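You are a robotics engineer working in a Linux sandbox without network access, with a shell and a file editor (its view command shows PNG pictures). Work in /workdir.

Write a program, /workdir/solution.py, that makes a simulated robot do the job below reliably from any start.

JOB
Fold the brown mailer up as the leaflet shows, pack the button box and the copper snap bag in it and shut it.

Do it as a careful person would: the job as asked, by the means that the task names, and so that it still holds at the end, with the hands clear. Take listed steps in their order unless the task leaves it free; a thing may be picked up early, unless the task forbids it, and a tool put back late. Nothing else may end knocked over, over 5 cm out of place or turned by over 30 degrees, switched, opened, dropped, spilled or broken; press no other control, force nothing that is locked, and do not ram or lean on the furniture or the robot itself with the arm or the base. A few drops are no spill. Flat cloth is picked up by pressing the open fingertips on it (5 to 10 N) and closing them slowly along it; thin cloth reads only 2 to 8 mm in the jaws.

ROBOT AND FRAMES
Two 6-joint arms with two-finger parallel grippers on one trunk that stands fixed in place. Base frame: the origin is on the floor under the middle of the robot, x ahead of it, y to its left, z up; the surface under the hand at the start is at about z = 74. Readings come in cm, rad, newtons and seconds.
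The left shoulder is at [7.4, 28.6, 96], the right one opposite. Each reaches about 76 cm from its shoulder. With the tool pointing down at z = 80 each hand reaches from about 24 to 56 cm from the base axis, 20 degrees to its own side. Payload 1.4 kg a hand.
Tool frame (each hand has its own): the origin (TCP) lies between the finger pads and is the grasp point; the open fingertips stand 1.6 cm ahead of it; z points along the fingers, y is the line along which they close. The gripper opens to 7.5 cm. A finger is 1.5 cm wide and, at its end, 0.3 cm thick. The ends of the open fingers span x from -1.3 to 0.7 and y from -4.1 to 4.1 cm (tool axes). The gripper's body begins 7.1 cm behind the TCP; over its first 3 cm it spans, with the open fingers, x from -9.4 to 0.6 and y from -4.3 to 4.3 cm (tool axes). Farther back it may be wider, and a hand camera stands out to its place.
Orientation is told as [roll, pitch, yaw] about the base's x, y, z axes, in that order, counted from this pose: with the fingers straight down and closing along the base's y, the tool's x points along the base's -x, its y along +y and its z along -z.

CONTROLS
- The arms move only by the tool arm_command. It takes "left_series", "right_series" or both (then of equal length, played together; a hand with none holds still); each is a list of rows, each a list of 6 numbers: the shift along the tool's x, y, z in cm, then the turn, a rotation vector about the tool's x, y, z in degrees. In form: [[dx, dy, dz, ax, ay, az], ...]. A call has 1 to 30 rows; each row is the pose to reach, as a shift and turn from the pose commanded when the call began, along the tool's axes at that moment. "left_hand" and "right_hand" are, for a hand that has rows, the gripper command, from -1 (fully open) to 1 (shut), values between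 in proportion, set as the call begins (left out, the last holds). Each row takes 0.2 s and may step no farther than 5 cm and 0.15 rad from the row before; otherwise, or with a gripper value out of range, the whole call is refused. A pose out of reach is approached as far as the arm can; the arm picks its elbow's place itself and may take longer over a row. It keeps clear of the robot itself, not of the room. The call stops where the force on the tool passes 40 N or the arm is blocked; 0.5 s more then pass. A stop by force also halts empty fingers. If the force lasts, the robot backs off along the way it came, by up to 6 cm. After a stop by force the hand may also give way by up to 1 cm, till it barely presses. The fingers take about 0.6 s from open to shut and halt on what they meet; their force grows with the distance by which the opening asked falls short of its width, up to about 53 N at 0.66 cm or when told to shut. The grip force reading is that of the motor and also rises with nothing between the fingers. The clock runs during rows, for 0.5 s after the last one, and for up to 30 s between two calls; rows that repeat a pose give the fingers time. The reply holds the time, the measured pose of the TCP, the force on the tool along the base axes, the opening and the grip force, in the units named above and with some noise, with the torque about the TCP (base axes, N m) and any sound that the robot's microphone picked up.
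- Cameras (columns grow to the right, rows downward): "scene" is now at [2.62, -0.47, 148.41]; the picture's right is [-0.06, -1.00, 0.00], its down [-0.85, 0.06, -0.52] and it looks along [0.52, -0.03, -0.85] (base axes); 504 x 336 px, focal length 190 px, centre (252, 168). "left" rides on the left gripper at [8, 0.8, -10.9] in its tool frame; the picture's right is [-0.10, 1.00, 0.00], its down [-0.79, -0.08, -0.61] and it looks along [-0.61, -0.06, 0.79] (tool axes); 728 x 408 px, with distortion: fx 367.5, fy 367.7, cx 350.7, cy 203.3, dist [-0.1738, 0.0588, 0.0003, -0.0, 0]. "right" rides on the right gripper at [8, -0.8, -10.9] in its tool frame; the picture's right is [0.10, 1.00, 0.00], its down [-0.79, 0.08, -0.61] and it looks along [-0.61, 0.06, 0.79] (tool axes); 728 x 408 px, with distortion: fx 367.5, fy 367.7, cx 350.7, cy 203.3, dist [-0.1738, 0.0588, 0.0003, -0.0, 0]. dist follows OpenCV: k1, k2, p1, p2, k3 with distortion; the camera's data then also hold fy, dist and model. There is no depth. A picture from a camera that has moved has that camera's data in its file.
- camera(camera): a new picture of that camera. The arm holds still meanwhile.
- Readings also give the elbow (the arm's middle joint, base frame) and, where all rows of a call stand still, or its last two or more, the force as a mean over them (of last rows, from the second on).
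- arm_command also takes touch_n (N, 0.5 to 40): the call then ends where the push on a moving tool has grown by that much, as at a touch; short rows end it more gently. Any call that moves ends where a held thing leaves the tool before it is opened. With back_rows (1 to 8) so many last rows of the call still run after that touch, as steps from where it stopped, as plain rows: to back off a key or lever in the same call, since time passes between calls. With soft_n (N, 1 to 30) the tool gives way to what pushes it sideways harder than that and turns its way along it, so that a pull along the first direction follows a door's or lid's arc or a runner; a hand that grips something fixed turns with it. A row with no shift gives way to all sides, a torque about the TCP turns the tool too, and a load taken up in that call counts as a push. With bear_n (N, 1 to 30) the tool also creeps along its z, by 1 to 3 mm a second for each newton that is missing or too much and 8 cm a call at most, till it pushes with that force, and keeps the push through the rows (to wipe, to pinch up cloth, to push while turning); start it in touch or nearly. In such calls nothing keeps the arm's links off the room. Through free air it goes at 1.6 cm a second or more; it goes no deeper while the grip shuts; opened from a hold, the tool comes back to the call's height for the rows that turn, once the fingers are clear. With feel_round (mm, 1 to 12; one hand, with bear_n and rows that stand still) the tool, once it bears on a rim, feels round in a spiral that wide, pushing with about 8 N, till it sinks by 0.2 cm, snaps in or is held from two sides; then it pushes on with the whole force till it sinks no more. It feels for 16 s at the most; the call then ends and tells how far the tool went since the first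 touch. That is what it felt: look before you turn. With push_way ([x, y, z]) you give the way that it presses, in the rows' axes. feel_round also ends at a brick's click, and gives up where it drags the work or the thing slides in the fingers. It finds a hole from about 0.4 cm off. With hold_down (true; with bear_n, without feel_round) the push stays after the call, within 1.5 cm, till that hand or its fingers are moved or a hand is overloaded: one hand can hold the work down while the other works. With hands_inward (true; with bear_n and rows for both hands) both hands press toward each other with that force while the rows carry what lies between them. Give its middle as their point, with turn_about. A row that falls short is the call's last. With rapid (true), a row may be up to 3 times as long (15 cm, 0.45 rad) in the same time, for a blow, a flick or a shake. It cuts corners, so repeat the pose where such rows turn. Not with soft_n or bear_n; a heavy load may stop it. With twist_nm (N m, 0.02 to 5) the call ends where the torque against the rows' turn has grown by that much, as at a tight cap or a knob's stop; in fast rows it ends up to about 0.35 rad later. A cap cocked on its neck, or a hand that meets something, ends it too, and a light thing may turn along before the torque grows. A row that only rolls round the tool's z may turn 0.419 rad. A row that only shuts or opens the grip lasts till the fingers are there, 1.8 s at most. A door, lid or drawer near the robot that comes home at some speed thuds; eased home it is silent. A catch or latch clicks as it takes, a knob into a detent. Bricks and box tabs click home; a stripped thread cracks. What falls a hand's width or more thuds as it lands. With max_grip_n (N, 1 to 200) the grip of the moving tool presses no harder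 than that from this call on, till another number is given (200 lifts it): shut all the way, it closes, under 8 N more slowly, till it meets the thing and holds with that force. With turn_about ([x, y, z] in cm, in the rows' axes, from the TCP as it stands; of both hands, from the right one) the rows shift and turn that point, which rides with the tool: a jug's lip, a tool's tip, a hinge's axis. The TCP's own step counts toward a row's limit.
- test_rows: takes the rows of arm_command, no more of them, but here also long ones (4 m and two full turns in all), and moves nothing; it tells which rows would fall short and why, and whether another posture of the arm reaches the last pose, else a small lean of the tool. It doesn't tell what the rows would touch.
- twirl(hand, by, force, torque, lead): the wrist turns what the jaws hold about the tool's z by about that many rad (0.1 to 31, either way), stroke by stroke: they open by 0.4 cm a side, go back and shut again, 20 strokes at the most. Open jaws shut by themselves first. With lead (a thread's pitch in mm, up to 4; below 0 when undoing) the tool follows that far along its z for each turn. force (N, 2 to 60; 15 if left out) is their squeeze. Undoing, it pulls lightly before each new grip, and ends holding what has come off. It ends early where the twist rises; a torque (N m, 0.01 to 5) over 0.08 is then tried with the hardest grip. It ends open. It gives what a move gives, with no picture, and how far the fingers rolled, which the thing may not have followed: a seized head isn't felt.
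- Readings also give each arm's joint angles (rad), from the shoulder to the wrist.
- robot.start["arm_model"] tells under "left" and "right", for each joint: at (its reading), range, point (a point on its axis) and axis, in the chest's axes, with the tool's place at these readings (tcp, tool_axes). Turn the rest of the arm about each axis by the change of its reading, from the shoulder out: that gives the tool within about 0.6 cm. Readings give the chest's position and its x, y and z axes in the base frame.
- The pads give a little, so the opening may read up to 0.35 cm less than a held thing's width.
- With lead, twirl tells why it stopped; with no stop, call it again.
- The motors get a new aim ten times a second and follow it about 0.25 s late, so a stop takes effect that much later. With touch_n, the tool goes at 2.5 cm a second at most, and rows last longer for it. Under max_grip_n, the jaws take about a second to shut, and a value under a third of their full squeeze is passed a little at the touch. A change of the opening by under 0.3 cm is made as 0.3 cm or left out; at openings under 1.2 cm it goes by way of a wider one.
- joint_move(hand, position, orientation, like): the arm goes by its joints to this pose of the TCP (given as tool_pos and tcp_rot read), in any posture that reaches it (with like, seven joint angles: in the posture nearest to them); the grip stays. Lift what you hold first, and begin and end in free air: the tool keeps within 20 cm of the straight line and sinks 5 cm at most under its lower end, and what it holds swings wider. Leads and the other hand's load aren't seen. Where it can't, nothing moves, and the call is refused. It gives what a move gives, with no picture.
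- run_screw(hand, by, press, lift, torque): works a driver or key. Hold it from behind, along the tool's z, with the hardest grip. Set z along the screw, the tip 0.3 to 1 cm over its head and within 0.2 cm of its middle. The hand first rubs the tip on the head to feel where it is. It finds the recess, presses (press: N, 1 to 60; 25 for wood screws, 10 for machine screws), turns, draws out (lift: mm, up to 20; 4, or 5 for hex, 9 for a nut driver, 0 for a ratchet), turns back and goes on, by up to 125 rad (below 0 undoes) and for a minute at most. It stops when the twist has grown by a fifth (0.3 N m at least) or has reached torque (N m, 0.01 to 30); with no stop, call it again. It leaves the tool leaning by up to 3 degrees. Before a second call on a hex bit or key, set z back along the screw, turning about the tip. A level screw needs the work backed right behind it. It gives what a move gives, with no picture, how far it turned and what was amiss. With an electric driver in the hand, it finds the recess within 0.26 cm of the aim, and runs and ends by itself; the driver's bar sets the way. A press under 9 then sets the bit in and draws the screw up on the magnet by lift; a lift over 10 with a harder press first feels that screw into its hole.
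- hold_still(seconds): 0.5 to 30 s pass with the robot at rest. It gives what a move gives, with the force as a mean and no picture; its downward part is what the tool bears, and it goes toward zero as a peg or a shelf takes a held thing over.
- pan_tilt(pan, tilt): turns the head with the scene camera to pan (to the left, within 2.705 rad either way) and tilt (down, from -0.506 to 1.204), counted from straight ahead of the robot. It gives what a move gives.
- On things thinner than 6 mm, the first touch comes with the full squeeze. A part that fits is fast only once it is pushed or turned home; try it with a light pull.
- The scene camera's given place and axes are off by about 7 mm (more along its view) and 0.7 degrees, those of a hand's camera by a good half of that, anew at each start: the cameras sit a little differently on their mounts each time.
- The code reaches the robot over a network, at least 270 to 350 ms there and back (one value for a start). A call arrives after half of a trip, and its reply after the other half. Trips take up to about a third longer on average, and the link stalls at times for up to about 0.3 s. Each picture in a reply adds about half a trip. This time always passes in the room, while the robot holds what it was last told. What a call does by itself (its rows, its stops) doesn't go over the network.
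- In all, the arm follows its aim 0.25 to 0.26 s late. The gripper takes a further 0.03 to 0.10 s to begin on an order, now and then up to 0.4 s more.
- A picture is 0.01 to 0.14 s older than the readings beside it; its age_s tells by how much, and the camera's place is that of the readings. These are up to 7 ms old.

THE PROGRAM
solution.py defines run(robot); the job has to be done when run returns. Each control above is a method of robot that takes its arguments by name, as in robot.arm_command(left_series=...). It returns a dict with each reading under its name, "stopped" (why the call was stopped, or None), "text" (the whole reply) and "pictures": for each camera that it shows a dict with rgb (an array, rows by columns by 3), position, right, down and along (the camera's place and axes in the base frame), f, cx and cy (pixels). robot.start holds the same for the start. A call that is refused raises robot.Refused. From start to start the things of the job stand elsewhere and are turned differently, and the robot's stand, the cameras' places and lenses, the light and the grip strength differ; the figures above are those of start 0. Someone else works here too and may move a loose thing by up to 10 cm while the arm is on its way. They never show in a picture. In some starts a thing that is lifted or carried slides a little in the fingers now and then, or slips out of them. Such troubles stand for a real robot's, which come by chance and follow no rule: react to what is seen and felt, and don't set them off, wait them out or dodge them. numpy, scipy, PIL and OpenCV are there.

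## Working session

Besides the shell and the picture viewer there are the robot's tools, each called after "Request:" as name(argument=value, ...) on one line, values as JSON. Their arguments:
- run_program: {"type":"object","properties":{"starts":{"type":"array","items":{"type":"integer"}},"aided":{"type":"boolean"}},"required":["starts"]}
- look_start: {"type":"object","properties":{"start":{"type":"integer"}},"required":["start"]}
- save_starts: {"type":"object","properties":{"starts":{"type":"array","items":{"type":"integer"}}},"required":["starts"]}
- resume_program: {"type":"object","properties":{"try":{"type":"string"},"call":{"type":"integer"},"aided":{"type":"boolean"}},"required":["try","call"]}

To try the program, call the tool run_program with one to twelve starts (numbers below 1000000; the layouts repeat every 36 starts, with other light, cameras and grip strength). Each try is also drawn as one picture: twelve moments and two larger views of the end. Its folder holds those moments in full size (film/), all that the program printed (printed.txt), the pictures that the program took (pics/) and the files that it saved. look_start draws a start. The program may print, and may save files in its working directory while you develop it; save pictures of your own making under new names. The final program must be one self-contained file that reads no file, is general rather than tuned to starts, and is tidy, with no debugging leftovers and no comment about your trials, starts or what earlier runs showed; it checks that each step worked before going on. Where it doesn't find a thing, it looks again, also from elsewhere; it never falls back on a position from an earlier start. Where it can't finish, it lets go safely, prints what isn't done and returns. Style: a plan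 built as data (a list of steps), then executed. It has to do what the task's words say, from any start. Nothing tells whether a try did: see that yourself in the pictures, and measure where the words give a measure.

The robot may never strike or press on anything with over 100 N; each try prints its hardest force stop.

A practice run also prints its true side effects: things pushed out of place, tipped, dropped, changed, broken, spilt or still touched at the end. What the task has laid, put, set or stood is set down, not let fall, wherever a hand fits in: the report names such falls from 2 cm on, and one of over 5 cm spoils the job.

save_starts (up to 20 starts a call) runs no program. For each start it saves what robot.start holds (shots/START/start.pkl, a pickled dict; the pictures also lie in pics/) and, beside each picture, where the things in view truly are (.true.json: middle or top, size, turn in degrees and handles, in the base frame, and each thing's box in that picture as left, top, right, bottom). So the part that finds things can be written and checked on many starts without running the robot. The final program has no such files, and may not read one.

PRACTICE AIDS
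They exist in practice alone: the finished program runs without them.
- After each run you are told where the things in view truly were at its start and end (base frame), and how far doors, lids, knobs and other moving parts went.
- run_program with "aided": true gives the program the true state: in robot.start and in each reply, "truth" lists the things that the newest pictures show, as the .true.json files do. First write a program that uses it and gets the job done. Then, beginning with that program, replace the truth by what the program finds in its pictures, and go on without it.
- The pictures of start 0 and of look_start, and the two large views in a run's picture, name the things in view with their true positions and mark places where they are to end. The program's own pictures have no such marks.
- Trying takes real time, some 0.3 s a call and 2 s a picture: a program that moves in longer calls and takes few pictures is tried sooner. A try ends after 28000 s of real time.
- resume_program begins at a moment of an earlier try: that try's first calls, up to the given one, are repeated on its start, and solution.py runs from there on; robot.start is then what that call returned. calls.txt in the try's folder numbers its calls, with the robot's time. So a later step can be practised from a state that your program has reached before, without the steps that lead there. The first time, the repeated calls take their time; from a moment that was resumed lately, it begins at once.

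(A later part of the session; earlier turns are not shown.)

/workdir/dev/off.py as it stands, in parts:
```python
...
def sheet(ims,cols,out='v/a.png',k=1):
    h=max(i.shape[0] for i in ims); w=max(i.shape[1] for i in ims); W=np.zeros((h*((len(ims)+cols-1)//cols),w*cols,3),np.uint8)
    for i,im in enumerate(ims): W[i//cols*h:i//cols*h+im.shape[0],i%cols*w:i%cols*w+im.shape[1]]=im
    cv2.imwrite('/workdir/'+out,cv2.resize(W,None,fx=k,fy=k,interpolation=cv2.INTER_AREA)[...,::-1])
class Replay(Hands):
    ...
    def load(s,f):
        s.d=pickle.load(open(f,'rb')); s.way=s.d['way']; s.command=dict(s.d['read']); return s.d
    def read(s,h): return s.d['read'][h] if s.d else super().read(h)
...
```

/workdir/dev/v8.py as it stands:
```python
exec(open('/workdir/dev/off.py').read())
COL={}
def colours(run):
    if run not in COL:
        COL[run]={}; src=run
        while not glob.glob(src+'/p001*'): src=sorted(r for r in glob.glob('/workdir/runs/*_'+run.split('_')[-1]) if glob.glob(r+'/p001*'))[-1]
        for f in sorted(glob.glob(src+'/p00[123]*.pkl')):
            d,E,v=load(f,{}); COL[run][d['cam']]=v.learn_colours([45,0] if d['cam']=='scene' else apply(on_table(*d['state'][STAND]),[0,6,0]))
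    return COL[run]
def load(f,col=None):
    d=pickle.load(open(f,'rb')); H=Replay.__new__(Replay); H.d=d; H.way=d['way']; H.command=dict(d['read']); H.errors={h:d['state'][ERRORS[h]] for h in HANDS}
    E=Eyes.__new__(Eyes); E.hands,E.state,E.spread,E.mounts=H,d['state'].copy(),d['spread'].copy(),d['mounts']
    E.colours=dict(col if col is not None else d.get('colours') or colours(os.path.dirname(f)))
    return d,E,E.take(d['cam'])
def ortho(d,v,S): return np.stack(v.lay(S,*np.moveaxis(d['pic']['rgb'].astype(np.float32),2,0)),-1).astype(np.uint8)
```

Request:
run_program(starts=[36,39,48,52,58,70], aided=true)

```text
start 36: the program ran to its end; ended at 235 s after 90 calls; force stops 0; side effects: none; picture: runs/097_start36/film.png
truly, at the start (base frame, cm): brown mailer middle [50.9, -8.9, 74.1], turned 96.0 degrees; button box middle [39.8, -39.4, 74.9], turned 35.0 degrees; brown mailer inside top [50.5, -9.0, 74.3], turned 96.0 degrees; copper snap bag middle [42.7, 19.9, 74.9], turned -64.0 degrees; brown mailer right lid wing middle [33.6, -0.8, 74.1], turned to 0.0 degrees (shut 90.0, open 0.0); brown mailer right back ear middle [41.7, 0.9, 74.1], turned to 0.0 degrees (shut 90.0, open 0.0); brown mailer right inner wall middle [48.8, 9.6, 74.1], turned to -0.0 degrees (shut 90.0, open 0.0); brown mailer tuck flap middle [27.1, -11.5, 74.1], turned to -0.0 degrees (shut 90.0, open 0.0); brown mailer right wall top middle [49.2, 6.3, 74.1], turned to -0.0 degrees (shut 90.0, open 0.0); brown mailer left lid wing middle [35.8, -20.6, 74.1], turned to 0.0 degrees (shut 90.0, open 0.0); brown mailer right outer wall middle [49.6, 2.9, 74.1], turned to -0.0 degrees (shut 90.0, open 0.0); brown mailer lid middle [34.7, -10.7, 74.1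], turned to -0.0 degrees (shut 90.0, open 0.0); brown mailer back wall middle [42.7, -9.8, 74.1], turned to -0.0 degrees (shut 90.0, open 0.0); brown mailer left back ear middle [44.0, -20.5, 74.1], turned to 0.0 degrees (shut 90.0, open 0.0); brown mailer right front ear middle [57.7, 2.7, 74.1], turned to -0.0 degrees (shut 90.0, open 0.0); brown mailer left outer wall middle [52.2, -20.7, 74.1], turned to -0.0 degrees (shut 90.0, open 0.0)
truly, at the end (base frame, cm): brown mailer middle [43.9, -6.6, 74.2], turned 138.0 degrees; button box middle [39.8, -39.4, 74.9], turned 35.0 degrees; brown mailer inside top [43.6, -6.9, 74.3], turned 138.0 degrees; copper snap bag middle [56.1, 33.7, 75.0]; brown mailer right inner wall middle [30.1, 5.9, 74.1], turned to 0.0 degrees (shut 90.0, open 0.0); brown mailer right front ear middle [41.3, 6.6, 74.2], turned to 0.0 degrees (shut 90.0, open 0.0); brown mailer tuck flap middle [27.9, -24.3, 74.1], turned to -0.0 degrees (shut 90.0, open 0.0); brown mailer lid middle [33.0, -18.6, 74.2], turned to 0.0 degrees (shut 90.0, open 0.0); brown mailer right wall top middle [32.5, 3.7, 74.1], turned to 0.0 degrees (shut 90.0, open 0.0); brown mailer right lid wing middle [25.6, -12.0, 74.2], turned to 0.0 degrees (shut 90.0, open 0.0); brown mailer right outer wall middle [35.0, 1.4, 74.2], turned to -0.1 degrees (shut 90.0, open 0.0); brown mailer left lid wing middle [40.4, -25.3, 74.2], turned to 0.1 degrees (shut 90.0, open 0.0); brown mailer back wall middle [38.4, -12.7, 74.2], turned to 0.0 degrees (shut 90.0, open 0.0); brown mailer right back ear middle [30.5, -5.3, 74.2], turned to 0.0 degrees (shut 90.0, open 0.0); brown mailer left back ear middle [46.5, -19.7, 74.2], turned to 0.0 degrees (shut 90.0, open 0.0);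 brown mailer front wall middle [49.3, -0.5, 74.2], turned to -0.1 degrees (shut 90.0, open 0.0)
truly, parts that move: brown mailer right lid wing turns from 90 (shut) to 0 (open) degrees: 0 at the start, 0 to 0 on the way, 0 at the end; brown mailer right back ear turns from 90 (shut) to 0 (open) degrees: 0 at the start, 0 to 0 on the way, 0 at the end; brown mailer right inner wall turns from 90 (shut) to 0 (open) degrees: -0 at the start, -0 to -0 on the way, 0 at the end; brown mailer tuck flap turns from 90 (shut) to 0 (open) degrees: -0 at the start, -0 to -0 on the way, -0 at the end; brown mailer right wall top turns from 90 (shut) to 0 (open) degrees: -0 at the start, -0 to -0 on the way, 0 at the end; brown mailer left lid wing turns from 90 (shut) to 0 (open) degrees: 0 at the start, 0 to 0.1 on the way, 0.1 at the end; brown mailer right outer wall turns from 90 (shut) to 0 (open) degrees: -0 at the start, -0.1 to -0 on the way, -0.1 at the end; brown mailer lid turns from 90 (shut) to 0 (open) degrees: -0 at the start, -0 to -0 on the way, 0 at the end
[25] edge 33 far 74 M 49.7,-8.7,99.0 G -1.2,0.2,3.0
Stopped: could not lay the blank sideways.  Not done: lay the blank sideways; fold the front and back walls up; fold the left ears in; fold the right ears in; roll the right wall in; roll the left wall in; pack the button box; pack the copper snap bag; shut the lid; press the lid home.
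last: [90] lay blank sideways:  off -0.3,0.1,-0.8 {'fr': -9, 'Lou': -10, 'Lto': 9, 'Lbaea': -6, 'Rou': -7, 'Rto': -10, 'Rin': 7, 'Rbaea': -7, 'Rfrea': -10, 'Rwi': -5}  t=234

start 39: the program ran to its end; ended at 844 s after 387 calls; force stops 8, the hardest at 40 N; side effects: none; picture: runs/097_start39/film.png
truly, at the start (base frame, cm): brown mailer middle [30.9, 4.5, 74.1], turned -61.0 degrees; button box middle [43.1, -25.6, 74.9], turned 154.0 degrees; brown mailer inside top [31.3, 4.7, 74.3], turned -61.0 degrees; copper snap bag middle [36.7, 31.6, 74.9], turned 73.0 degrees; brown mailer right front ear middle [29.2, -8.8, 74.1], turned to -0.0 degrees (shut 90.0, open 0.0); brown mailer right outer wall middle [36.8, -5.8, 74.1], turned to -0.0 degrees (shut 90.0, open 0.0); brown mailer right wall top middle [38.4, -8.8, 74.1], turned to -0.0 degrees (shut 90.0, open 0.0); brown mailer right inner wall middle [40.0, -11.7, 74.1], turned to -0.0 degrees (shut 90.0, open 0.0); brown mailer front wall middle [23.8, 0.5, 74.1], turned to 0.0 degrees (shut 90.0, open 0.0); brown mailer right back ear middle [43.2, -0.9, 74.1], turned to 0.0 degrees (shut 90.0, open 0.0); brown mailer back wall middle [38.1, 8.6, 74.1], turned to -0.0 degrees (shut 90.0, open 0.0); brown mailer right lid wing middle [50.0, 3.8, 74.1], turned to 0.0 degrees (shut 90.0, open 0.0); brown mailer left front ear middle [18.6, 10.0, 74.1], turned to -0.0 degrees (shut 90.0, open 0.0); brown mailer lid middle [45.1, 12.5, 74.1], turned to -0.0 degrees (shut 90.0, open 0.0); brown mailer left outer wall middle [25.1, 14.9, 74.1], turned to -0.0 degrees (shut 90.0, open 0.0); brown mailer left back ear middle [32.7, 17.8, 74.1], turned to 0.0 degrees (shut 90.0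, open 0.0)
truly, at the end (base frame, cm): brown mailer middle [46.5, 0.0, 74.1], turned -89.0 degrees; button box middle [47.7, -3.2, 75.2], turned -178.0 degrees; brown mailer inside top [46.9, 0.0, 74.3], turned -89.0 degrees; copper snap bag middle [39.9, 39.2, 75.0]; brown mailer left lid wing middle [51.8, 10.0, 85.2], turned to 0.3 degrees (shut 90.0, open 0.0); brown mailer right lid wing middle [52.0, -9.9, 85.2], turned to -0.4 degrees (shut 90.0, open 0.0); brown mailer right wall top middle [46.6, -8.5, 80.3], turned to 82.6 degrees (shut 90.0, open 0.0); brown mailer left wall top middle [46.4, 8.5, 80.3], turned to 90.3 degrees (shut 90.0, open 0.0); brown mailer tuck flap middle [50.9, 0.0, 92.6], turned to 29.0 degrees (shut 90.0, open 0.0); brown mailer right outer wall middle [46.6, -8.9, 77.2], turned to 89.6 degrees (shut 90.0, open 0.0); brown mailer right inner wall middle [46.6, -8.2, 77.4], turned to 96.6 degrees (shut 90.0, open 0.0); brown mailer left outer wall middle [46.4, 8.8, 77.2], turned to 89.5 degrees (shut 90.0, open 0.0); brown mailer left inner wall middle [46.4, 8.1, 77.3], turned to 89.0 degrees (shut 90.0, open 0.0); brown mailer front wall middle [41.4, -0.1, 77.2], turned to 89.3 degrees (shut 90.0, open 0.0); brown mailer lid middle [51.9, 0.1, 85.2], turned to -1.5 degrees (shut 90.0, open 0.0); teal thread cone middle [36.5, -49.2, 79.6], turned 120.0 degrees
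truly, parts that move: brown mailer right front ear turns from 90 (shut) to 0 (open) degrees: -0 at the start, -27.8 to 147.8 on the way, 89.4 at the end; brown mailer right outer wall turns from 90 (shut) to 0 (open) degrees: -0 at the start, -0 to 90.4 on the way, 89.6 at the end; brown mailer right wall top turns from 90 (shut) to 0 (open) degrees: -0 at the start, -0 to 98.9 on the way, 82.6 at the end; brown mailer right inner wall turns from 90 (shut) to 0 (open) degrees: -0 at the start, -0 to 119.2 on the way, 96.6 at the end; brown mailer front wall turns from 90 (shut) to 0 (open) degrees: 0 at the start, 0 to 148.6 on the way, 89.3 at the end; brown mailer right back ear turns from 90 (shut) to 0 (open) degrees: 0 at the start, -23.9 to 125.3 on the way, 89.4 at the end; brown mailer back wall turns from 90 (shut) to 0 (open) degrees: -0 at the start, -0.5 to 146.4 on the way, 89.5 at the end; brown mailer right lid wing turns from 90 (shut) to 0 (open) degrees: 0 at the start, -0.4 to 0.8 on the way, -0.4 at the end
[25] edge 21 far 63 M 30.9,4.4,-60.1 G 0.0,-0.1,0.9
Stopped: could not turn the box to face the robot.  Not done: pack the copper snap bag; shut the lid; press the lid home.
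last: [387] turn box to face robot:  off 0.0,0.0,-0.6 {'Rto': 7, 'Rin': -7} the front wall is out of reach t=844

start 48: the program ran to its end; ended at 99 s after 57 calls; force stops 0; side effects: none; picture: runs/097_start48/film.png
truly, at the start (base frame, cm): brown mailer middle [46.1, -0.3, 74.1], turned 101.0 degrees; button box middle [53.2, -28.8, 74.9], turned 8.0 degrees; brown mailer inside top [45.8, -0.4, 74.3], turned 101.0 degrees; copper snap bag middle [34.0, 31.4, 74.9], turned 3.0 degrees; brown mailer left lid wing middle [32.2, -13.2, 74.1], turned to 0.0 degrees (shut 90.0, open 0.0); brown mailer lid middle [30.2, -3.5, 74.1], turned to -0.0 degrees (shut 90.0, open 0.0); brown mailer left back ear middle [40.4, -12.4, 74.1], turned to 0.0 degrees (shut 90.0, open 0.0); brown mailer tuck flap middle [22.7, -5.0, 74.1], turned to -0.0 degrees (shut 90.0, open 0.0); brown mailer back wall middle [38.1, -1.9, 74.1], turned to -0.0 degrees (shut 90.0, open 0.0); brown mailer right back ear middle [36.1, 8.6, 74.1], turned to 0.0 degrees (shut 90.0, open 0.0); brown mailer right lid wing middle [28.3, 6.2, 74.1], turned to 0.0 degrees (shut 90.0, open 0.0); brown mailer left outer wall middle [48.5, -12.0, 74.1], turned to -0.0 degrees (shut 90.0, open 0.0); brown mailer right inner wall middle [42.5, 17.9, 74.1], turned to -0.0 degrees (shut 90.0, open 0.0); brown mailer right wall top middle [43.1, 14.7, 74.1], turned to -0.0 degrees (shut 90.0, open 0.0); brown mailer left wall top middle [49.1, -15.3, 74.1], turned to -0.0 degrees (shut 90.0, open 0.0); brown mailer right outer wall middle [43.8, 11.4, 74.1], turned to -0.0 degrees (shut 90.0, open 0.0)
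truly, at the end (base frame, cm): brown mailer middle [46.1, -0.3, 74.1], turned 101.0 degrees; button box middle [53.2, -28.8, 74.9], turned 8.0 degrees; brown mailer inside top [45.8, -0.4, 74.3], turned 101.0 degrees; copper snap bag middle [34.0, 31.4, 74.9], turned 3.0 degrees; brown mailer left back ear middle [40.4, -12.4, 74.1], turned to 0.0 degrees (shut 90.0, open 0.0); brown mailer left lid wing middle [32.2, -13.2, 74.1], turned to 0.0 degrees (shut 90.0, open 0.0); brown mailer right back ear middle [36.1, 8.6, 74.1], turned to 0.0 degrees (shut 90.0, open 0.0); brown mailer back wall middle [38.1, -1.9, 74.1], turned to -0.0 degrees (shut 90.0, open 0.0); brown mailer right outer wall middle [43.8, 11.4, 74.1], turned to -0.0 degrees (shut 90.0, open 0.0); brown mailer right wall top middle [43.1, 14.7, 74.1], turned to -0.0 degrees (shut 90.0, open 0.0); brown mailer left outer wall middle [48.5, -12.0, 74.1], turned to -0.0 degrees (shut 90.0, open 0.0); brown mailer lid middle [30.2, -3.5, 74.1], turned to -0.0 degrees (shut 90.0, open 0.0); brown mailer right inner wall middle [42.5, 17.9, 74.1], turned to -0.0 degrees (shut 90.0, open 0.0); brown mailer left wall top middle [49.1, -15.3, 74.1], turned to -0.0 degrees (shut 90.0, open 0.0); brown mailer right lid wing middle [28.3, 6.2, 74.1], turned to 0.0 degrees (shut 90.0, open 0.0); brown mailer right front ear middle [51.9, 11.8, 74.1], turned to -0.0 degrees (shut 90.0, open 0.0)
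truly, parts that move: brown mailer left lid wing turns from 90 (shut) to 0 (open) degrees: 0 at the start, 0 to 0 on the way, 0 at the end; brown mailer lid turns from 90 (shut) to 0 (open) degrees: -0 at the start, -0 to -0 on the way, -0 at the end; brown mailer left back ear turns from 90 (shut) to 0 (open) degrees: 0 at the start, 0 to 0 on the way, 0 at the end; brown mailer tuck flap turns from 90 (shut) to 0 (open) degrees: -0 at the start, -0 to -0 on the way, -0 at the end; brown mailer back wall turns from 90 (shut) to 0 (open) degrees: -0 at the start, -0 to -0 on the way, -0 at the end; brown mailer right back ear turns from 90 (shut) to 0 (open) degrees: 0 at the start, 0 to 0 on the way, 0 at the end; brown mailer right lid wing turns from 90 (shut) to 0 (open) degrees: 0 at the start, 0 to 0 on the way, 0 at the end; brown mailer left outer wall turns from 90 (shut) to 0 (open) degrees: -0 at the start, -0 to -0 on the way, -0 at the end
Stopped: the blank was not made out from near, or did not lie still.  Not done: lay the blank sideways; fold the front and back walls up; fold the left ears in; fold the right ears in; roll the right wall in; roll the left wall in; pack the button box; pack the copper snap bag; shut the lid; press the lid home.
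last:  t=97

start 52: the program ran to its end; ended at 218 s after 101 calls; force stops 2, the hardest at 40 N; side effects: none; picture: runs/097_start52/film.png
truly, at the start (base frame, cm): brown mailer middle [47.3, -5.1, 74.1], turned 88.0 degrees; button box middle [42.5, -48.0, 74.9], turned 4.0 degrees; brown mailer inside top [46.9, -5.0, 74.3], turned 88.0 degrees; copper snap bag middle [29.1, 17.0, 74.9], turned 180.0 degrees; knurled mast rod middle [26.5, -61.0, 81.0], turned -90.0 degrees; plain mast rod middle [26.5, -66.5, 81.0], turned -90.0 degrees; teal thread cone middle [36.5, -59.2, 79.6], turned 120.0 degrees; orange thread cone middle [36.5, -68.5, 79.6], turned -20.0 degrees; brown mailer right lid wing middle [31.4, 5.4, 74.1], turned to 0.0 degrees (shut 90.0, open 0.0); peg block middle [26.5, -66.0, 75.2], turned -90.0 degrees; brown mailer tuck flap middle [23.4, -4.3, 74.1], turned to -0.0 degrees (shut 90.0, open 0.0); brown mailer lid middle [31.1, -4.5, 74.1], turned to -0.0 degrees (shut 90.0, open 0.0); black thumb nut middle [26.5, -71.5, 76.1], turned -90.0 degrees; purple thread cone middle [46.0, -59.2, 79.6], turned 50.0 degrees; brown mailer right back ear middle [39.6, 5.9, 74.1], turned to 0.0 degrees (shut 90.0, open 0.0); brown mailer back wall middle [39.1, -4.8, 74.1], turned to -0.0 degrees (shut 90.0, open 0.0)
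truly, at the end (base frame, cm): brown mailer middle [35.2, -4.5, 74.2], turned 20.0 degrees; button box middle [42.5, -48.0, 74.9], turned 4.0 degrees; brown mailer inside top [35.1, -4.1, 74.3], turned 20.0 degrees; copper snap bag middle [39.1, 39.2, 74.8]; brown mailer tuck flap middle [26.9, 17.9, 74.2], turned to 0.3 degrees (shut 90.0, open 0.0); brown mailer lid middle [29.6, 10.8, 74.2], turned to -0.0 degrees (shut 90.0, open 0.0); brown mailer left front ear middle [28.0, -15.8, 74.2], turned to 0.0 degrees (shut 90.0, open 0.0); brown mailer right lid wing middle [38.9, 14.2, 74.2], turned to 0.0 degrees (shut 90.0, open 0.0); brown mailer front wall middle [38.1, -12.1, 74.2], turned to -0.2 degrees (shut 90.0, open 0.0); brown mailer left outer wall middle [24.1, -8.6, 74.2], turned to -0.0 degrees (shut 90.0, open 0.0); brown mailer left lid wing middle [20.3, 7.3, 74.2], turned to 0.1 degrees (shut 90.0, open 0.0); brown mailer left wall top middle [20.9, -9.8, 74.2], turned to 0.4 degrees (shut 90.0, open 0.0); brown mailer back wall middle [32.4, 3.2, 74.2], turned to 0.1 degrees (shut 90.0, open 0.0); brown mailer right back ear middle [42.5, 6.8, 74.2], turned to 0.1 degrees (shut 90.0, open 0.0); brown mailer left inner wall middle [17.8, -10.9, 74.2], turned to 0.0 degrees (shut 90.0, open 0.0); brown mailer right front ear middle [48.1, -8.3, 74.2], turned to 0.1 degrees (shut 90.0, open 0.0)
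truly, parts that move: brown mailer right lid wing turns from 90 (shut) to 0 (open) degrees: 0 at the start, -0.1 to 0.1 on the way, 0 at the end; brown mailer tuck flap turns from 90 (shut) to 0 (open) degrees: -0 at the start, -0 to 0.3 on the way, 0.3 at the end; brown mailer lid turns from 90 (shut) to 0 (open) degrees: -0 at the start, -0.1 to -0 on the way, -0 at the end; brown mailer right back ear turns from 90 (shut) to 0 (open) degrees: 0 at the start, 0 to 0.1 on the way, 0.1 at the end; brown mailer back wall turns from 90 (shut) to 0 (open) degrees: -0 at the start, -0 to 0.1 on the way, 0.1 at the end; brown mailer right inner wall turns from 90 (shut) to 0 (open) degrees: -0 at the start, -0 to -0 on the way, 0 at the end; brown mailer left lid wing turns from 90 (shut) to 0 (open) degrees: 0 at the start, 0 to 0.1 on the way, 0.1 at the end; brown mailer left inner wall turns from 90 (shut) to 0 (open) degrees: -0 at the start, -0 to 0.1 on the way, 0 at the end
[25] edge 19 far 61 M 47.1,-5.0,87.9 G -0.2,0.1,-0.1
Stopped: could not lay the blank sideways.  Not done: lay the blank sideways; fold the front and back walls up; fold the left ears in; fold the right ears in; roll the right wall in; roll the left wall in; pack the button box; pack the copper snap bag; shut the lid; press the lid home.
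last: [101] lay blank sideways:  off 0.1,0.0,0.3   t=218

start 58: the program ran to its end; ended at 347 s after 127 calls; force stops 0; side effects: none; picture: runs/097_start58/film.png
truly, at the start (base frame, cm): brown mailer middle [48.0, -5.4, 74.1], turned -93.0 degrees; button box middle [65.2, -25.1, 74.9], turned 59.0 degrees; brown mailer inside top [48.4, -5.4, 74.3], turned -93.0 degrees; copper snap bag middle [35.9, 25.4, 74.9], turned -5.0 degrees; knurled mast rod middle [36.5, -61.0, 81.0], turned -90.0 degrees; plain mast rod middle [36.5, -66.5, 81.0], turned -90.0 degrees; teal thread cone middle [46.5, -59.2, 79.6], turned 120.0 degrees; peg block middle [36.5, -66.0, 75.2], turned -90.0 degrees; orange thread cone middle [46.5, -68.5, 79.6], turned -20.0 degrees; black thumb nut middle [36.5, -71.5, 76.1], turned -90.0 degrees; brown mailer left front ear middle [40.6, 5.8, 74.1], turned to -0.0 degrees (shut 90.0, open 0.0); purple thread cone middle [56.0, -59.2, 79.6], turned 50.0 degrees; brown mailer front wall middle [39.9, -4.9, 74.1], turned to -0.0 degrees (shut 90.0, open 0.0); yellow thread cone middle [56.0, -68.5, 79.6], turned -90.0 degrees; brown mailer left outer wall middle [48.7, 6.5, 74.1], turned to -0.0 degrees (shut 90.0, open 0.0); brown mailer left wall top middle [48.9, 9.9, 74.1], turned to -0.0 degrees (shut 90.0, open 0.0)
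truly, at the end (base frame, cm): brown mailer middle [48.0, -5.4, 74.1], turned -93.0 degrees; button box middle [65.2, -25.1, 74.9], turned 59.0 degrees; brown mailer inside top [48.4, -5.4, 74.3], turned -93.0 degrees; copper snap bag middle [35.9, 25.4, 74.9], turned -5.0 degrees; brown mailer left inner wall middle [49.1, 13.2, 74.1], turned to 0.0 degrees (shut 90.0, open 0.0); brown mailer left front ear middle [40.6, 5.8, 74.1], turned to -0.0 degrees (shut 90.0, open 0.0); brown mailer left wall top middle [48.9, 9.9, 74.1], turned to -0.0 degrees (shut 90.0, open 0.0); brown mailer left outer wall middle [48.7, 6.5, 74.1], turned to -0.0 degrees (shut 90.0, open 0.0); brown mailer right front ear middle [39.4, -15.6, 74.1], turned to -0.0 degrees (shut 90.0, open 0.0); brown mailer right wall top middle [47.2, -20.6, 74.1], turned to -0.0 degrees (shut 90.0, open 0.0); brown mailer left back ear middle [56.7, 4.9, 74.1], turned to 0.0 degrees (shut 90.0, open 0.0); brown mailer right outer wall middle [47.3, -17.3, 74.1], turned to -0.0 degrees (shut 90.0, open 0.0); brown mailer front wall middle [39.9, -4.9, 74.1], turned to -0.0 degrees (shut 90.0, open 0.0); brown mailer right inner wall middle [47.0, -23.9, 74.1], turned to -0.0 degrees (shut 90.0, open 0.0); brown mailer right back ear middle [55.5, -16.6, 74.1], turned to 0.0 degrees (shut 90.0, open 0.0); brown mailer left lid wing middle [64.8, 3.6, 74.1], turned to 0.0 degrees (shut 90.0, open 0.0)
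truly, parts that move: brown mailer left front ear turns from 90 (shut) to 0 (open) degrees: -0 at the start, -0 to -0 on the way, -0 at the end; brown mailer front wall turns from 90 (shut) to 0 (open) degrees: -0 at the start, -0 to -0 on the way, -0 at the end; brown mailer left outer wall turns from 90 (shut) to 0 (open) degrees: -0 at the start, -0 to -0 on the way, -0 at the end; brown mailer left wall top turns from 90 (shut) to 0 (open) degrees: -0 at the start, -0 to -0 on the way, -0 at the end; brown mailer right inner wall turns from 90 (shut) to 0 (open) degrees: -0 at the start, -0 to -0 on the way, -0 at the end; brown mailer left inner wall turns from 90 (shut) to 0 (open) degrees: 0 at the start, 0 to 0 on the way, 0 at the end; brown mailer right front ear turns from 90 (shut) to 0 (open) degrees: -0 at the start, -0 to -0 on the way, -0 at the end; brown mailer right wall top turns from 90 (shut) to 0 (open) degrees: -0 at the start, -0 to -0 on the way, -0 at the end
[25] edge 27 far 76 M 48.4,-5.6,-94.3 G 0.4,-0.2,-1.3
Stopped: could not move the copper snap bag out of the way.  Not done: lay the blank sideways; fold the front and back walls up; fold the left ears in; fold the right ears in; roll the right wall in; roll the left wall in; pack the button box; pack the copper snap bag; shut the lid; press the lid home.
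last: [127] move copper snap bag o:   the copper snap bag was not made out from near t=347

start 70: the program ran to its end; ended at 873 s after 393 calls; force stops 0; side effects: none; picture: runs/097_start70/film.png
truly, at the start (base frame, cm): brown mailer middle [52.7, -17.3, 74.1], turned 65.0 degrees; button box middle [40.1, -41.5, 74.9], turned 25.0 degrees; brown mailer inside top [52.4, -17.1, 74.3], turned 65.0 degrees; copper snap bag middle [64.6, 25.2, 74.9], turned 138.0 degrees; knurled mast rod middle [41.5, -61.0, 81.0], turned -90.0 degrees; plain mast rod middle [41.5, -66.5, 81.0], turned -90.0 degrees; peg block middle [41.5, -66.0, 75.2], turned -90.0 degrees; black thumb nut middle [41.5, -71.5, 76.1], turned -90.0 degrees; teal thread cone middle [51.5, -59.2, 79.6], turned 120.0 degrees; orange thread cone middle [51.5, -68.5, 79.6], turned -20.0 degrees; brown mailer left inner wall middle [45.0, -34.2, 74.1], turned to -0.0 degrees (shut 90.0, open 0.0); purple thread cone middle [61.0, -59.2, 79.6], turned 50.0 degrees; yellow thread cone middle [61.0, -68.5, 79.6], turned -90.0 degrees; brown mailer left wall top middle [46.4, -31.2, 74.1], turned to -0.0 degrees (shut 90.0, open 0.0); brown mailer left outer wall middle [47.8, -28.1, 74.1], turned to -0.0 degrees (shut 90.0, open 0.0); brown mailer left back ear middle [40.9, -23.7, 74.1], turned to 0.0 degrees (shut 90.0, open 0.0)
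truly, at the end (base frame, cm): brown mailer middle [43.9, -0.2, 74.1], turned -84.0 degrees; button box middle [53.5, -41.6, 74.9], turned -14.0 degrees; brown mailer inside top [44.3, -0.2, 74.3], turned -84.0 degrees; copper snap bag middle [64.6, 25.2, 74.9], turned 138.0 degrees; brown mailer left lid wing middle [48.0, 10.2, 85.2], turned to -0.1 degrees (shut 90.0, open 0.0); brown mailer left wall top middle [42.9, 8.3, 80.3], turned to 88.4 degrees (shut 90.0, open 0.0); brown mailer right lid wing middle [50.2, -9.5, 85.3], turned to 0.6 degrees (shut 90.0, open 0.0); brown mailer tuck flap middle [48.4, 0.3, 92.8], turned to 16.2 degrees (shut 90.0, open 0.0); brown mailer right wall top middle [44.8, -8.7, 80.3], turned to 88.4 degrees (shut 90.0, open 0.0); brown mailer left outer wall middle [42.9, 8.6, 77.2], turned to 89.5 degrees (shut 90.0, open 0.0); brown mailer left inner wall middle [43.0, 7.9, 77.3], turned to 90.9 degrees (shut 90.0, open 0.0); brown mailer right outer wall middle [44.8, -9.0, 77.2], turned to 89.5 degrees (shut 90.0, open 0.0); brown mailer right inner wall middle [44.8, -8.3, 77.3], turned to 90.9 degrees (shut 90.0, open 0.0); brown mailer lid middle [49.1, 0.4, 85.2], turned to 0.1 degrees (shut 90.0, open 0.0); brown mailer front wall middle [38.7, -0.8, 77.2], turned to 89.2 degrees (shut 90.0, open 0.0); brown mailer back wall middle [49.0, 0.4, 77.2], turned to 89.4 degrees (shut 90.0, open 0.0)
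truly, parts that move: brown mailer left inner wall turns from 90 (shut) to 0 (open) degrees: -0 at the start, -0 to 119.4 on the way, 90.9 at the end; brown mailer left wall top turns from 90 (shut) to 0 (open) degrees: -0 at the start, -0 to 99.7 on the way, 88.4 at the end; brown mailer left outer wall turns from 90 (shut) to 0 (open) degrees: -0 at the start, -2.1 to 90.4 on the way, 89.5 at the end; brown mailer left back ear turns from 90 (shut) to 0 (open) degrees: 0 at the start, -23.9 to 141 on the way, 89.4 at the end; brown mailer left lid wing turns from 90 (shut) to 0 (open) degrees: 0 at the start, -0.2 to 2.3 on the way, -0.1 at the end; brown mailer left front ear turns from 90 (shut) to 0 (open) degrees: -0 at the start, -29.5 to 146.3 on the way, 89.4 at the end; brown mailer lid turns from 90 (shut) to 0 (open) degrees: -0 at the start, -9.2 to 10.9 on the way, 0.1 at the end; brown mailer back wall turns from 90 (shut) to 0 (open) degrees: -0 at the start, -0.1 to 146.4 on the way, 89.4 at the end
[25] edge 22 far 81 M 52.7,-17.4,65.1 G 0.0,-0.1,0.1
Stopped: could not pack the button box.  Not done: pack the button box; pack the copper snap bag; shut the lid; press the lid home.
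last: [393] pack button box:  off -0.0,0.2,0.0  the button box was not made out from near t=873
```

```bash
cd /workdir; for s in 36 48 52 58; do echo "== $s"; cut -c1-220 runs/097_start$s/steps.txt; done; echo; grep -n "seek" runs/097_start58/log.txt | head -30
```

```text
== 36
[36] move copper snap bag o:   
[45] lay blank sideways:  off -0.4,0.1,-0.1 {'fr': -7, 'ba': -4, 'Lou': -7, 'Lin': 7, 'Lbaea': -5, 'Rou': -7, 'Rbaea': -9, 'Rfrea': -9, 'Rwi': -5} 
[54] lay blank sideways:  off -0.4,0.1,-0.4 {'fr': -8, 'ba': -4, 'Lou': -7, 'Lin': 7, 'Lbaea': -6, 'Rou': -6, 'Rbaea': -9, 'Rfrea': -9, 'Rwi': -4} 
[63] lay blank sideways:  off -0.8,0.3,-0.5 {'fr': -6, 'Lou': -7, 'Lin': 6, 'Lbaea': -4, 'Rou': -5, 'Rin': 5, 'Rbaea': -9, 'Rfrea': -7, 'Rwi': -7} 
[72] lay blank sideways:  off -0.4,0.2,-0.8 {'fr': -8, 'ba': -4, 'Lou': -9, 'Lto': 6, 'Lin': 5, 'Lbaea': -6, 'Rou': -5, 'Rto': -7, 'Rbaea': -8, 'Rfrea': -8, 'Rwi': -5} 
[81] lay blank sideways:  off -0.7,0.4,-1.0 {'fr': -7, 'Lou': -7, 'Lto': 6, 'Lbaea': -5, 'Rto': -10, 'Rin': 10, 'Rbaea': -9, 'Rfrea': -7} 
[90] lay blank sideways:  off -0.3,0.1,-0.8 {'fr': -9, 'Lou': -10, 'Lto': 9, 'Lbaea': -6, 'Rou': -7, 'Rto': -10, 'Rin': 7, 'Rbaea': -7, 'Rfrea': -10, 'Rwi': -5} 
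== 48
== 52
[28] move button box out of:   
[40] move copper snap bag o:   
[55] lay blank sideways:  off 0.1,-0.1,0.0  stopped in row 24 (left hand): the arm was blocked (hand on something outside); the commanded pose is now the measured one
[65] lay blank sideways:  off 0.0,-0.1,-0.0  
[74] lay blank sideways:  off -0.0,-0.0,0.1  
[83] lay blank sideways:  off -0.0,-0.0,0.1  
[92] lay blank sideways:  off 0.0,-0.0,0.1  
[101] lay blank sideways:  off 0.1,0.0,0.3  
== 58
[42] move copper snap bag o:   the copper snap bag was not made out from near
[59] move copper snap bag o:   the copper snap bag was not made out from near
[76] move copper snap bag o:   the copper snap bag was not made out from near
[93] move copper snap bag o:   the copper snap bag was not made out from near
[110] move copper snap bag o:   the copper snap bag was not made out from near
[127] move copper snap bag o:   the copper snap bag was not made out from near

4:   seek button box scene 0.88 65.0,-25.5 56 off -0.2,-0.4 -3
5:   seek copper snap bag scene 0.74 36.0,23.0 -103 off 0.1,-2.4 172
16:   seek copper snap bag left 0.74 35.2,23.7 -96 off -1.9,-1.8 -180
18:   seek copper snap bag left 0.56 32.2,25.0 9 off -4.9,-0.5 -75
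20:   seek copper snap bag left 0.77 35.2,23.7 -96 off -1.9,-1.8 -180
22:   seek copper snap bag left 0.56 32.2,24.8 9 off -4.9,-0.6 -75
24:   seek copper snap bag left 0.77 35.3,23.7 -97 off -1.7,-1.8 179
26:   seek copper snap bag left 0.52 32.3,24.8 2 off -4.7,-0.6 -82
28:   seek copper snap bag left 0.77 35.2,23.7 -98 off -1.9,-1.8 178
30:   seek copper snap bag left 0.52 32.2,25.0 4 off -4.9,-0.5 -80
35:   seek copper snap bag left 0.78 35.2,23.7 -97 off -1.9,-1.8 179
37:   seek copper snap bag left 0.55 32.2,24.8 4 off -4.9,-0.6 -80
39:   seek copper snap bag left 0.78 35.3,23.7 -95 off -1.7,-1.8 -179
41:   seek copper snap bag left 0.56 32.3,24.8 4 off -4.7,-0.6 -80
43:   seek copper snap bag left 0.77 35.2,23.8 -96 off -1.9,-1.6 -180
45:   seek copper snap bag left 0.56 32.2,25.0 9 off -4.9,-0.5 -75
47:   seek copper snap bag left 0.77 35.2,23.7 -96 off -1.9,-1.8 -180
49:   seek copper snap bag left 0.56 32.2,24.8 9 off -4.9,-0.6 -75
54:   seek copper snap bag left 0.77 35.2,23.7 -99 off -1.9,-1.8 177
56:   seek copper snap bag left 0.49 32.2,25.0 2 off -4.9,-0.5 -82
58:   seek copper snap bag left 0.77 35.3,23.7 -94 off -1.7,-1.8 -178
60:   seek copper snap bag left 0.57 32.3,26.0 53 off -4.7,0.5 -31
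62:   seek copper snap bag left 0.77 35.2,23.8 -97 off -1.9,-1.6 179
64:   seek copper snap bag left 0.55 32.2,24.8 7 off -4.9,-0.6 -77
66:   seek copper snap bag left 0.78 35.2,23.7 -98 off -1.9,-1.8 178
68:   seek copper snap bag left 0.54 32.2,24.8 4 off -4.9,-0.6 -80
73:   seek copper snap bag left 0.78 35.3,23.7 -96 off -1.7,-1.8 -180
75:   seek copper snap bag left 0.53 32.3,24.8 4 off -4.7,-0.6 -80
77:   seek copper snap bag left 0.78 35.2,23.7 -96 off -1.9,-1.8 -180
79:   seek copper snap bag left 0.56 32.2,25.0 7 off -4.9,-0.5 -77cut: runs/097_start48/steps.txt: No such file or directory
```

```bash
cd /workdir; for s in 39 70; do echo "== $s"; cut -c1-170 runs/097_start$s/steps.txt; done; grep "seek" runs/097_start70/log.txt | head -20; cat runs/097_start48/log.txt | tail -30 | cut -c1-150
```

```text
== 39
[38] move button box out of:   
[49] move copper snap bag o:   
[59] lay blank sideways:  off -0.0,-0.1,-0.1  
[71] lift tuck flap: 7 off -0.0,-0.1,-0.2  
[83] lift tuck flap: 23 off -0.0,-0.2,-0.2 {'Lwi': -4} 
[95] lift front wall: 4 off -0.1,-0.1,-0.6 {'Lwi': -5} 
[108] lift front wall: 17 off -0.1,-0.2,-0.5 {'Lwi': -4} 
[131] fold front and back wa: 80 -0 0 -1 0 -1 off 0.3,-0.5,1.5 {'fr': 6, 'tu': -15, 'Lwi': -6} 
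[153] fold front and back wa: 89 87 -11 -13 -11 -13 off -0.0,-0.1,0.2  
[166] turn box to face robot:  off -0.1,-0.3,-0.5  
[179] turn box to face robot:  off 0.0,-0.2,-0.5  
[202] fold left ears in: 82 93 off 0.0,-0.1,-0.3  
[225] fold right ears in: 69 73 off -0.0,-0.0,-0.7  
[243] fold right ears in: 87 73 off 0.0,-0.0,-1.1  
[264] fold right wall up: 45 54 off 0.1,-0.1,-1.1 {'Rbaea': -5} 
[288] roll right wall in: 90 83 97 off -0.0,-0.2,-0.4 {'Rto': 7, 'Rin': -7} 
[308] fold left wall up: 48 56 off -0.0,-0.1,-0.2 {'Rto': 7, 'Rin': -7} 
[331] roll left wall in: 90 90 89 off -0.1,0.0,-0.2 {'Rto': 7, 'Rin': -7} 
[357] pack button box:  off -0.0,-0.0,-0.7 {'Rto': 7, 'Rin': -7} 
[362] turn box to face robot:  off 0.0,0.0,-0.6 {'Rto': 7, 'Rin': -7} the front wall is out of reach
[367] turn box to face robot:  off 0.0,0.0,-0.6 {'Rto': 7, 'Rin': -7} the front wall is out of reach
[372] turn box to face robot:  off -0.0,0.0,-0.6 {'Rto': 7, 'Rin': -7} the front wall is out of reach
[377] turn box to face robot:  off 0.0,0.0,-0.5 {'Rto': 7, 'Rin': -7} the front wall is out of reach
[382] turn box to face robot:  off -0.0,-0.0,-0.6 {'Rto': 7, 'Rin': -7} the front wall is out of reach
[387] turn box to face robot:  off 0.0,0.0,-0.6 {'Rto': 7, 'Rin': -7} the front wall is out of reach
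== 70
[36] move button box out of:   
[45] lay blank sideways:  off 0.0,-0.0,-0.0  
[57] lift tuck flap: 20 off 0.1,0.0,0.2  
[69] lift front wall: 9 off 0.0,0.1,0.3  
[81] lift front wall: 21 off 0.1,0.1,-0.0  
[102] fold front and back wa: 89 87 -11 -14 -11 -14 off -0.1,0.0,-0.3 {'Lfrea': -5} 
[115] turn box to face robot:  off 0.0,0.1,-0.2  
[128] turn box to face robot:  off -0.1,0.1,0.2  
[151] fold left ears in: 86 82 off -0.0,0.0,-0.1  
[174] fold right ears in: 85 81 off -0.1,-0.1,0.0  
[194] fold right wall up: 47 51 off 0.0,0.2,0.2 {'Rbaea': -9} 
[218] roll right wall in: 90 89 90 off -0.0,-0.0,-0.1  
[238] fold left wall up: 49 55 off -0.1,0.0,-0.3  
[261] roll left wall in: 90 88 91 off -0.0,0.2,0.3  
[283] pack button box:  off 0.0,0.2,0.2  the button box was not made out from near
[305] pack button box:  off -0.0,0.2,0.4  the button box was not made out from near
[327] pack button box:  off 0.1,0.2,-0.0  the button box was not made out from near
[349] pack button box:  off -0.0,0.2,0.0  the button box was not made out from near
[371] pack button box:  off 0.0,0.1,0.4  the button box was not made out from near
[393] pack button box:  off -0.0,0.2,0.0  the button box was not made out from near
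   seek button box scene 0.87 40.0,-41.0 22 off -0.1,0.5 -3
   seek copper snap bag scene 0.86 64.5,25.5 -139 off -0.1,0.3 -7
   seek button box right 0.80 40.2,-41.7 26 off 0.0,-0.1 1
   seek button box right 0.80 40.0,-41.5 23 off -0.1,0.1 -2
   seek button box right 0.20 51.7,-41.2 -103 off -1.9,0.5 -89
   seek button box scene 0.85 54.0,-41.5 -15 off 0.5,0.2 -1
   seek button box right 0.19 56.2,-46.3 -41 off 2.6,-4.6 -27
   seek button box scene 0.85 54.0,-41.5 -15 off 0.5,0.2 -1
   seek button box right 0.19 52.0,-41.2 -107 off -1.5,0.5 -93
   seek button box scene 0.85 54.0,-41.5 -15 off 0.5,0.2 -1
   seek button box right 0.19 56.2,-46.3 -41 off 2.6,-4.6 -27
   seek button box scene 0.85 54.0,-41.5 -15 off 0.5,0.2 -1
   seek button box right 0.20 51.8,-41.2 -107 off -1.7,0.5 -93
   seek button box scene 0.85 54.0,-41.5 -15 off 0.5,0.2 -1
   seek button box right 0.19 56.2,-46.2 -37 off 2.6,-4.5 -23
   seek button box scene 0.85 54.0,-41.5 -15 off 0.5,0.2 -1
   seek button box right 0.19 56.2,-46.2 -37 off 2.6,-4.5 -23
   seek button box scene 0.85 54.0,-41.5 -15 off 0.5,0.2 -1
   seek button box right 0.19 56.3,-46.3 -35 off 2.8,-4.6 -21
   seek button box scene 0.85 54.0,-41.5 -15 off 0.5,0.2 -1
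1 2 joint_move | M=46.1,-0.3,101.0 box=53.2,-28.8,74.9,8.0 bag=34.0,31.4,74.9,93.0 
2 3 joint_move |  
3 5 pan_tilt |  
   seek button box scene 0.86 53.0,-27.0 10 off -0.2,1.8 2
   seek copper snap bag scene 0.82 33.0,32.5 95 off -1.0,1.1 2
5 10 l14 22.1,11.6,21.0 e-0.1,-0.2,-0.2 g7.5 F2 r14 -18.1,20.3,20.9 e-0.1,0.2,-0.2 g7.5 F2 |  
8 14 l11 13.7,-0.1,15.6 e-0.4,-0.2,-0.0 g7.5 F0 r11 -12.4,5.6,15.4 e-0.0,0.1,-0.2 g7.5 F7 |  
11 21 l19 13.4,13.5,13.9 e0.0,-0.0,0.1 g7.5 F4 r19 -6.4,17.6,13.8 e-0.1,-0.0,0.1 g7.5 F4 |  
14 26 l15 17.5,13.2,11.2 e0.1,0.2,-0.2 g7.5 F3 r15 -8.4,18.3,11.2 e0.1,0.1,-0.2 g7.5 F3 |  
17 31 l10 10.8,5.4,9.4 e-0.0,0.1,-0.1 g7.5 F5 r10 -5.3,8.6,9.3 e0.0,0.1,-0.1 g7.5 F5 |  
20 34 joint_move |  
21 36 joint_move |  
22 37 pan_tilt |  
   seek button box scene 0.85 53.0,-27.0 10 off -0.2,1.8 2
   seek copper snap bag scene 0.84 33.0,32.5 95 off -1.0,1.1 2
24 43 l14 22.2,11.5,21.0 e-0.0,-0.2,-0.2 g7.5 F4 r14 -18.1,20.2,20.9 e-0.0,0.1,-0.3 g7.5 F3 |  
27 47 l11 13.9,-0.2,15.4 e-0.1,-0.3,-0.1 g7.5 F6 r11 -12.4,5.8,15.4 e-0.1,0.3,-0.2 g7.5 F3 |  
30 54 l19 13.4,13.6,13.8 e-0.0,0.0,0.0 g7.5 F4 r19 -6.4,17.7,13.8 e0.0,0.0,0.1 g7.5 F4 |  
33 60 l15 17.5,13.1,11.2 e0.1,0.1,-0.2 g7.5 F2 r15 -8.4,18.4,11.1 e0.0,0.2,-0.3 g7.5 F2 |  
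36 64 l10 10.9,5.4,9.3 e0.0,0.2,-0.1 g7.5 F4 r10 -5.3,8.6,9.4 e0.0,0.1,-0.1 g7.5 F5 |  
39 68 joint_move |  
40 69 joint_move |  
41 71 pan_tilt |  
   seek button box scene 0.86 53.0,-27.0 10 off -0.2,1.8 2
   seek copper snap bag scene 0.83 33.0,32.5 95 off -1.0,1.1 2
43 76 l14 22.2,11.6,20.9 e-0.0,-0.1,-0.3 g7.5 F1 r14 -18.2,20.2,21.0 e-0.1,0.1,-0.2 g7.5 F3 |  
46 80 l11 13.8,-0.2,15.4 e-0.2,-0.3,-0.1 g7.5 F8 r11 -12.5,5.8,15.4 e-0.1,0.3,-0.2 g7.5 F4 |  
49 87 l19 13.4,13.6,13.9 e0.0,0.0,0.1 g7.5 F4 r19 -6.5,17.6,13.9 e-0.1,-0.0,0.2 g7.5 F5 |  
52 93 l15 16.6,12.6,11.2 e0.0,0.2,-0.2 g7.5 F4 r15 -9.3,17.7,11.1 e0.0,0.1,-0.3 g7.5 F1 |  
55 97 l10 9.6,4.7,9.4 e0.0,0.2,-0.0 g7.5 F5 r10 -6.5,7.9,9.4 e0.0,0.2,-0.0 g7.5 F4 |  
```

```bash
cd /workdir; cat dev/pk.py; cat dev/off.py; cat dev/looks.py; ls runs/097_start70/*.pkl | sed -n '58,66p'; ls runs/097_start58/*.pkl | sed -n '12,20p'
```

```text
# pk.py run [from to] : montage of the pictures saved by the hook
exec(open('/workdir/dev/off.py').read())
r=glob.glob('/workdir/runs/'+sys.argv[1]+'*')[0]; fs=sorted(glob.glob(r+'/p*.pkl')); fs=eval('fs['+sys.argv[2]+']') if len(sys.argv)>2 else fs
ims=[]
for f in fs:
    d=pickle.load(open(f,'rb')); im=d['pic']['rgb']
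    im=cv2.resize(im[30:234,70:434],None,fx=2,fy=2,interpolation=cv2.INTER_CUBIC) if d['cam']=='scene' else im[::-1,::-1].copy()
    cv2.putText(im,os.path.basename(f)[:-4],(5,20),0,.7,(0,255,0),2); ims.append(im)
sheet(ims,3 if len(ims)>4 else 2,k=.7 if len(ims)>4 else 1)
import pickle,glob,time,sys,os
exec(''.join(open(f).read() for f in sorted(glob.glob('/workdir/src/[a-y]_*.py'))))
np.set_printoptions(precision=2,suppress=True,linewidth=200)
def overlay(view,rgb,frames,reach=None,k=1):
    im=cv2.resize(rgb,None,fx=k,fy=k,interpolation=cv2.INTER_CUBIC); fr=cv2.resize(view.free,None,fx=k,fy=k)<.5; im[fr]=im[fr]//2+np.array([0,0,60],np.uint8)
    own,P,uv,n,on=view.edges(frames); pt=lambda q:tuple((((q+.5)*k-.5)*16).round().astype(int))
    for q,o in zip(uv,on): cv2.circle(im,pt(q),14,(255,0,255) if o else (0,0,255),-1,cv2.LINE_AA,4)
    if reach:
        for q in view.match(frames,reach)[2]: cv2.circle(im,pt(q),10,(0,255,0),-1,cv2.LINE_AA,4)
    return im if view.camera=='scene' else im[::-1,::-1]
def sheet(ims,cols,out='v/a.png',k=1):
    h=max(i.shape[0] for i in ims); w=max(i.shape[1] for i in ims); W=np.zeros((h*((len(ims)+cols-1)//cols),w*cols,3),np.uint8)
    for i,im in enumerate(ims): W[i//cols*h:i//cols*h+im.shape[0],i%cols*w:i%cols*w+im.shape[1]]=im
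    cv2.imwrite('/workdir/'+out,cv2.resize(W,None,fx=k,fy=k,interpolation=cv2.INTER_AREA)[...,::-1])
class Replay(Hands):
    def __init__(s,start):
        class R: pass
        r=R(); r.start=start; s.d=None; super().__init__(r)
    def load(s,f):
        s.d=pickle.load(open(f,'rb')); s.way=s.d['way']; s.command=dict(s.d['read']); return s.d
    def read(s,h): return s.d['read'][h] if s.d else super().read(h)
    def gap(s,h): return s.d['gap'][h]
    def call(s,c,**k): return dict(pictures={s.d['cam']:s.d['pic']})
exec(open('/workdir/dev/v8.py').read())
TN = {'front': 'front wall', 'back': 'back wall', 'lid': 'lid', 'tuck': 'tuck flap'}
for _h in HANDS:
    for _k, _v in {'outer': 'outer wall', 'top': 'wall top', 'inner': 'inner wall', 'back ear': 'back ear', 'front ear': 'front ear', 'wing': 'lid wing'}.items(): TN[f'{_h} {_k}'] = f'{_h} {_v}'
SHORT = {k: ''.join(w[0].upper() if w in HANDS else w[:2] for w in k.split()) for k in TN}
def looks(run):
    fs=sorted(glob.glob(f'/workdir/runs/{run}/p*.pkl')); out=[]
    for i,f in enumerate(fs[:-2]):
        if f.endswith('scene.pkl') and fs[i+1].endswith('left.pkl') and fs[i+2].endswith('right.pkl'):
            if pickle.load(open(f,'rb')).get('changes') is not None: out.append(fs[i:i+3])
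    return out
def truth(d):
    T=d['truth']; t=T['brown mailer']; M=d['G']@on_table(*t['centre'][:2],t['yaw']); s=d['state'].copy()
    s[STAND]=*M[:2,3],yaw_of(M); s[FOLDS]=[T.get('brown mailer '+TN[k],{'now':0})['now'] for k in NAMES[1:]]; return s
def crop(d,v,fr,reach=None):
    c=v.project(fr[0,:3,3][None]+[[0,0,5]])[0]
    if v.camera=='scene':
        im=overlay(v,d['pic']['rgb'],fr,reach,3); c=c*3; return im[int(c[1])-150:int(c[1])+130,int(c[0])-210:int(c[0])+210]
    im=overlay(v,d['pic']['rgb'],fr,reach); return im[128:408,170:590]
runs/097_start70/p058_right.pkl
runs/097_start70/p059_scene.pkl
runs/097_start70/p060_right.pkl
runs/097_start70/p061_scene.pkl
runs/097_start70/p062_right.pkl
runs/097_start70/p063_scene.pkl
runs/097_start70/p064_scene.pkl
runs/097_start70/p065_left.pkl
runs/097_start70/p066_right.pkl
runs/097_start58/p012_scene.pkl
runs/097_start58/p013_left.pkl
runs/097_start58/p014_right.pkl
runs/097_start58/p015_left.pkl
runs/097_start58/p016_left.pkl
runs/097_start58/p017_left.pkl
runs/097_start58/p018_left.pkl
runs/097_start58/p019_left.pkl
runs/097_start58/p020_left.pkl
```

```bash
cd /workdir; python3 - <<'E'
exec(open('/workdir/dev/off.py').read())
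ims=[]
for f in ['097_start70/p058_right','097_start70/p060_right','097_start58/p015_left','097_start58/p016_left']:
    d=pickle.load(open(f'runs/{f}.pkl','rb')); im=d['pic']['rgb'][::-1,::-1].copy(); cv2.putText(im,f,(5,20),0,.7,(0,255,0),2); ims.append(im)
sheet(ims,2)
E
```

```text
(no output)
```

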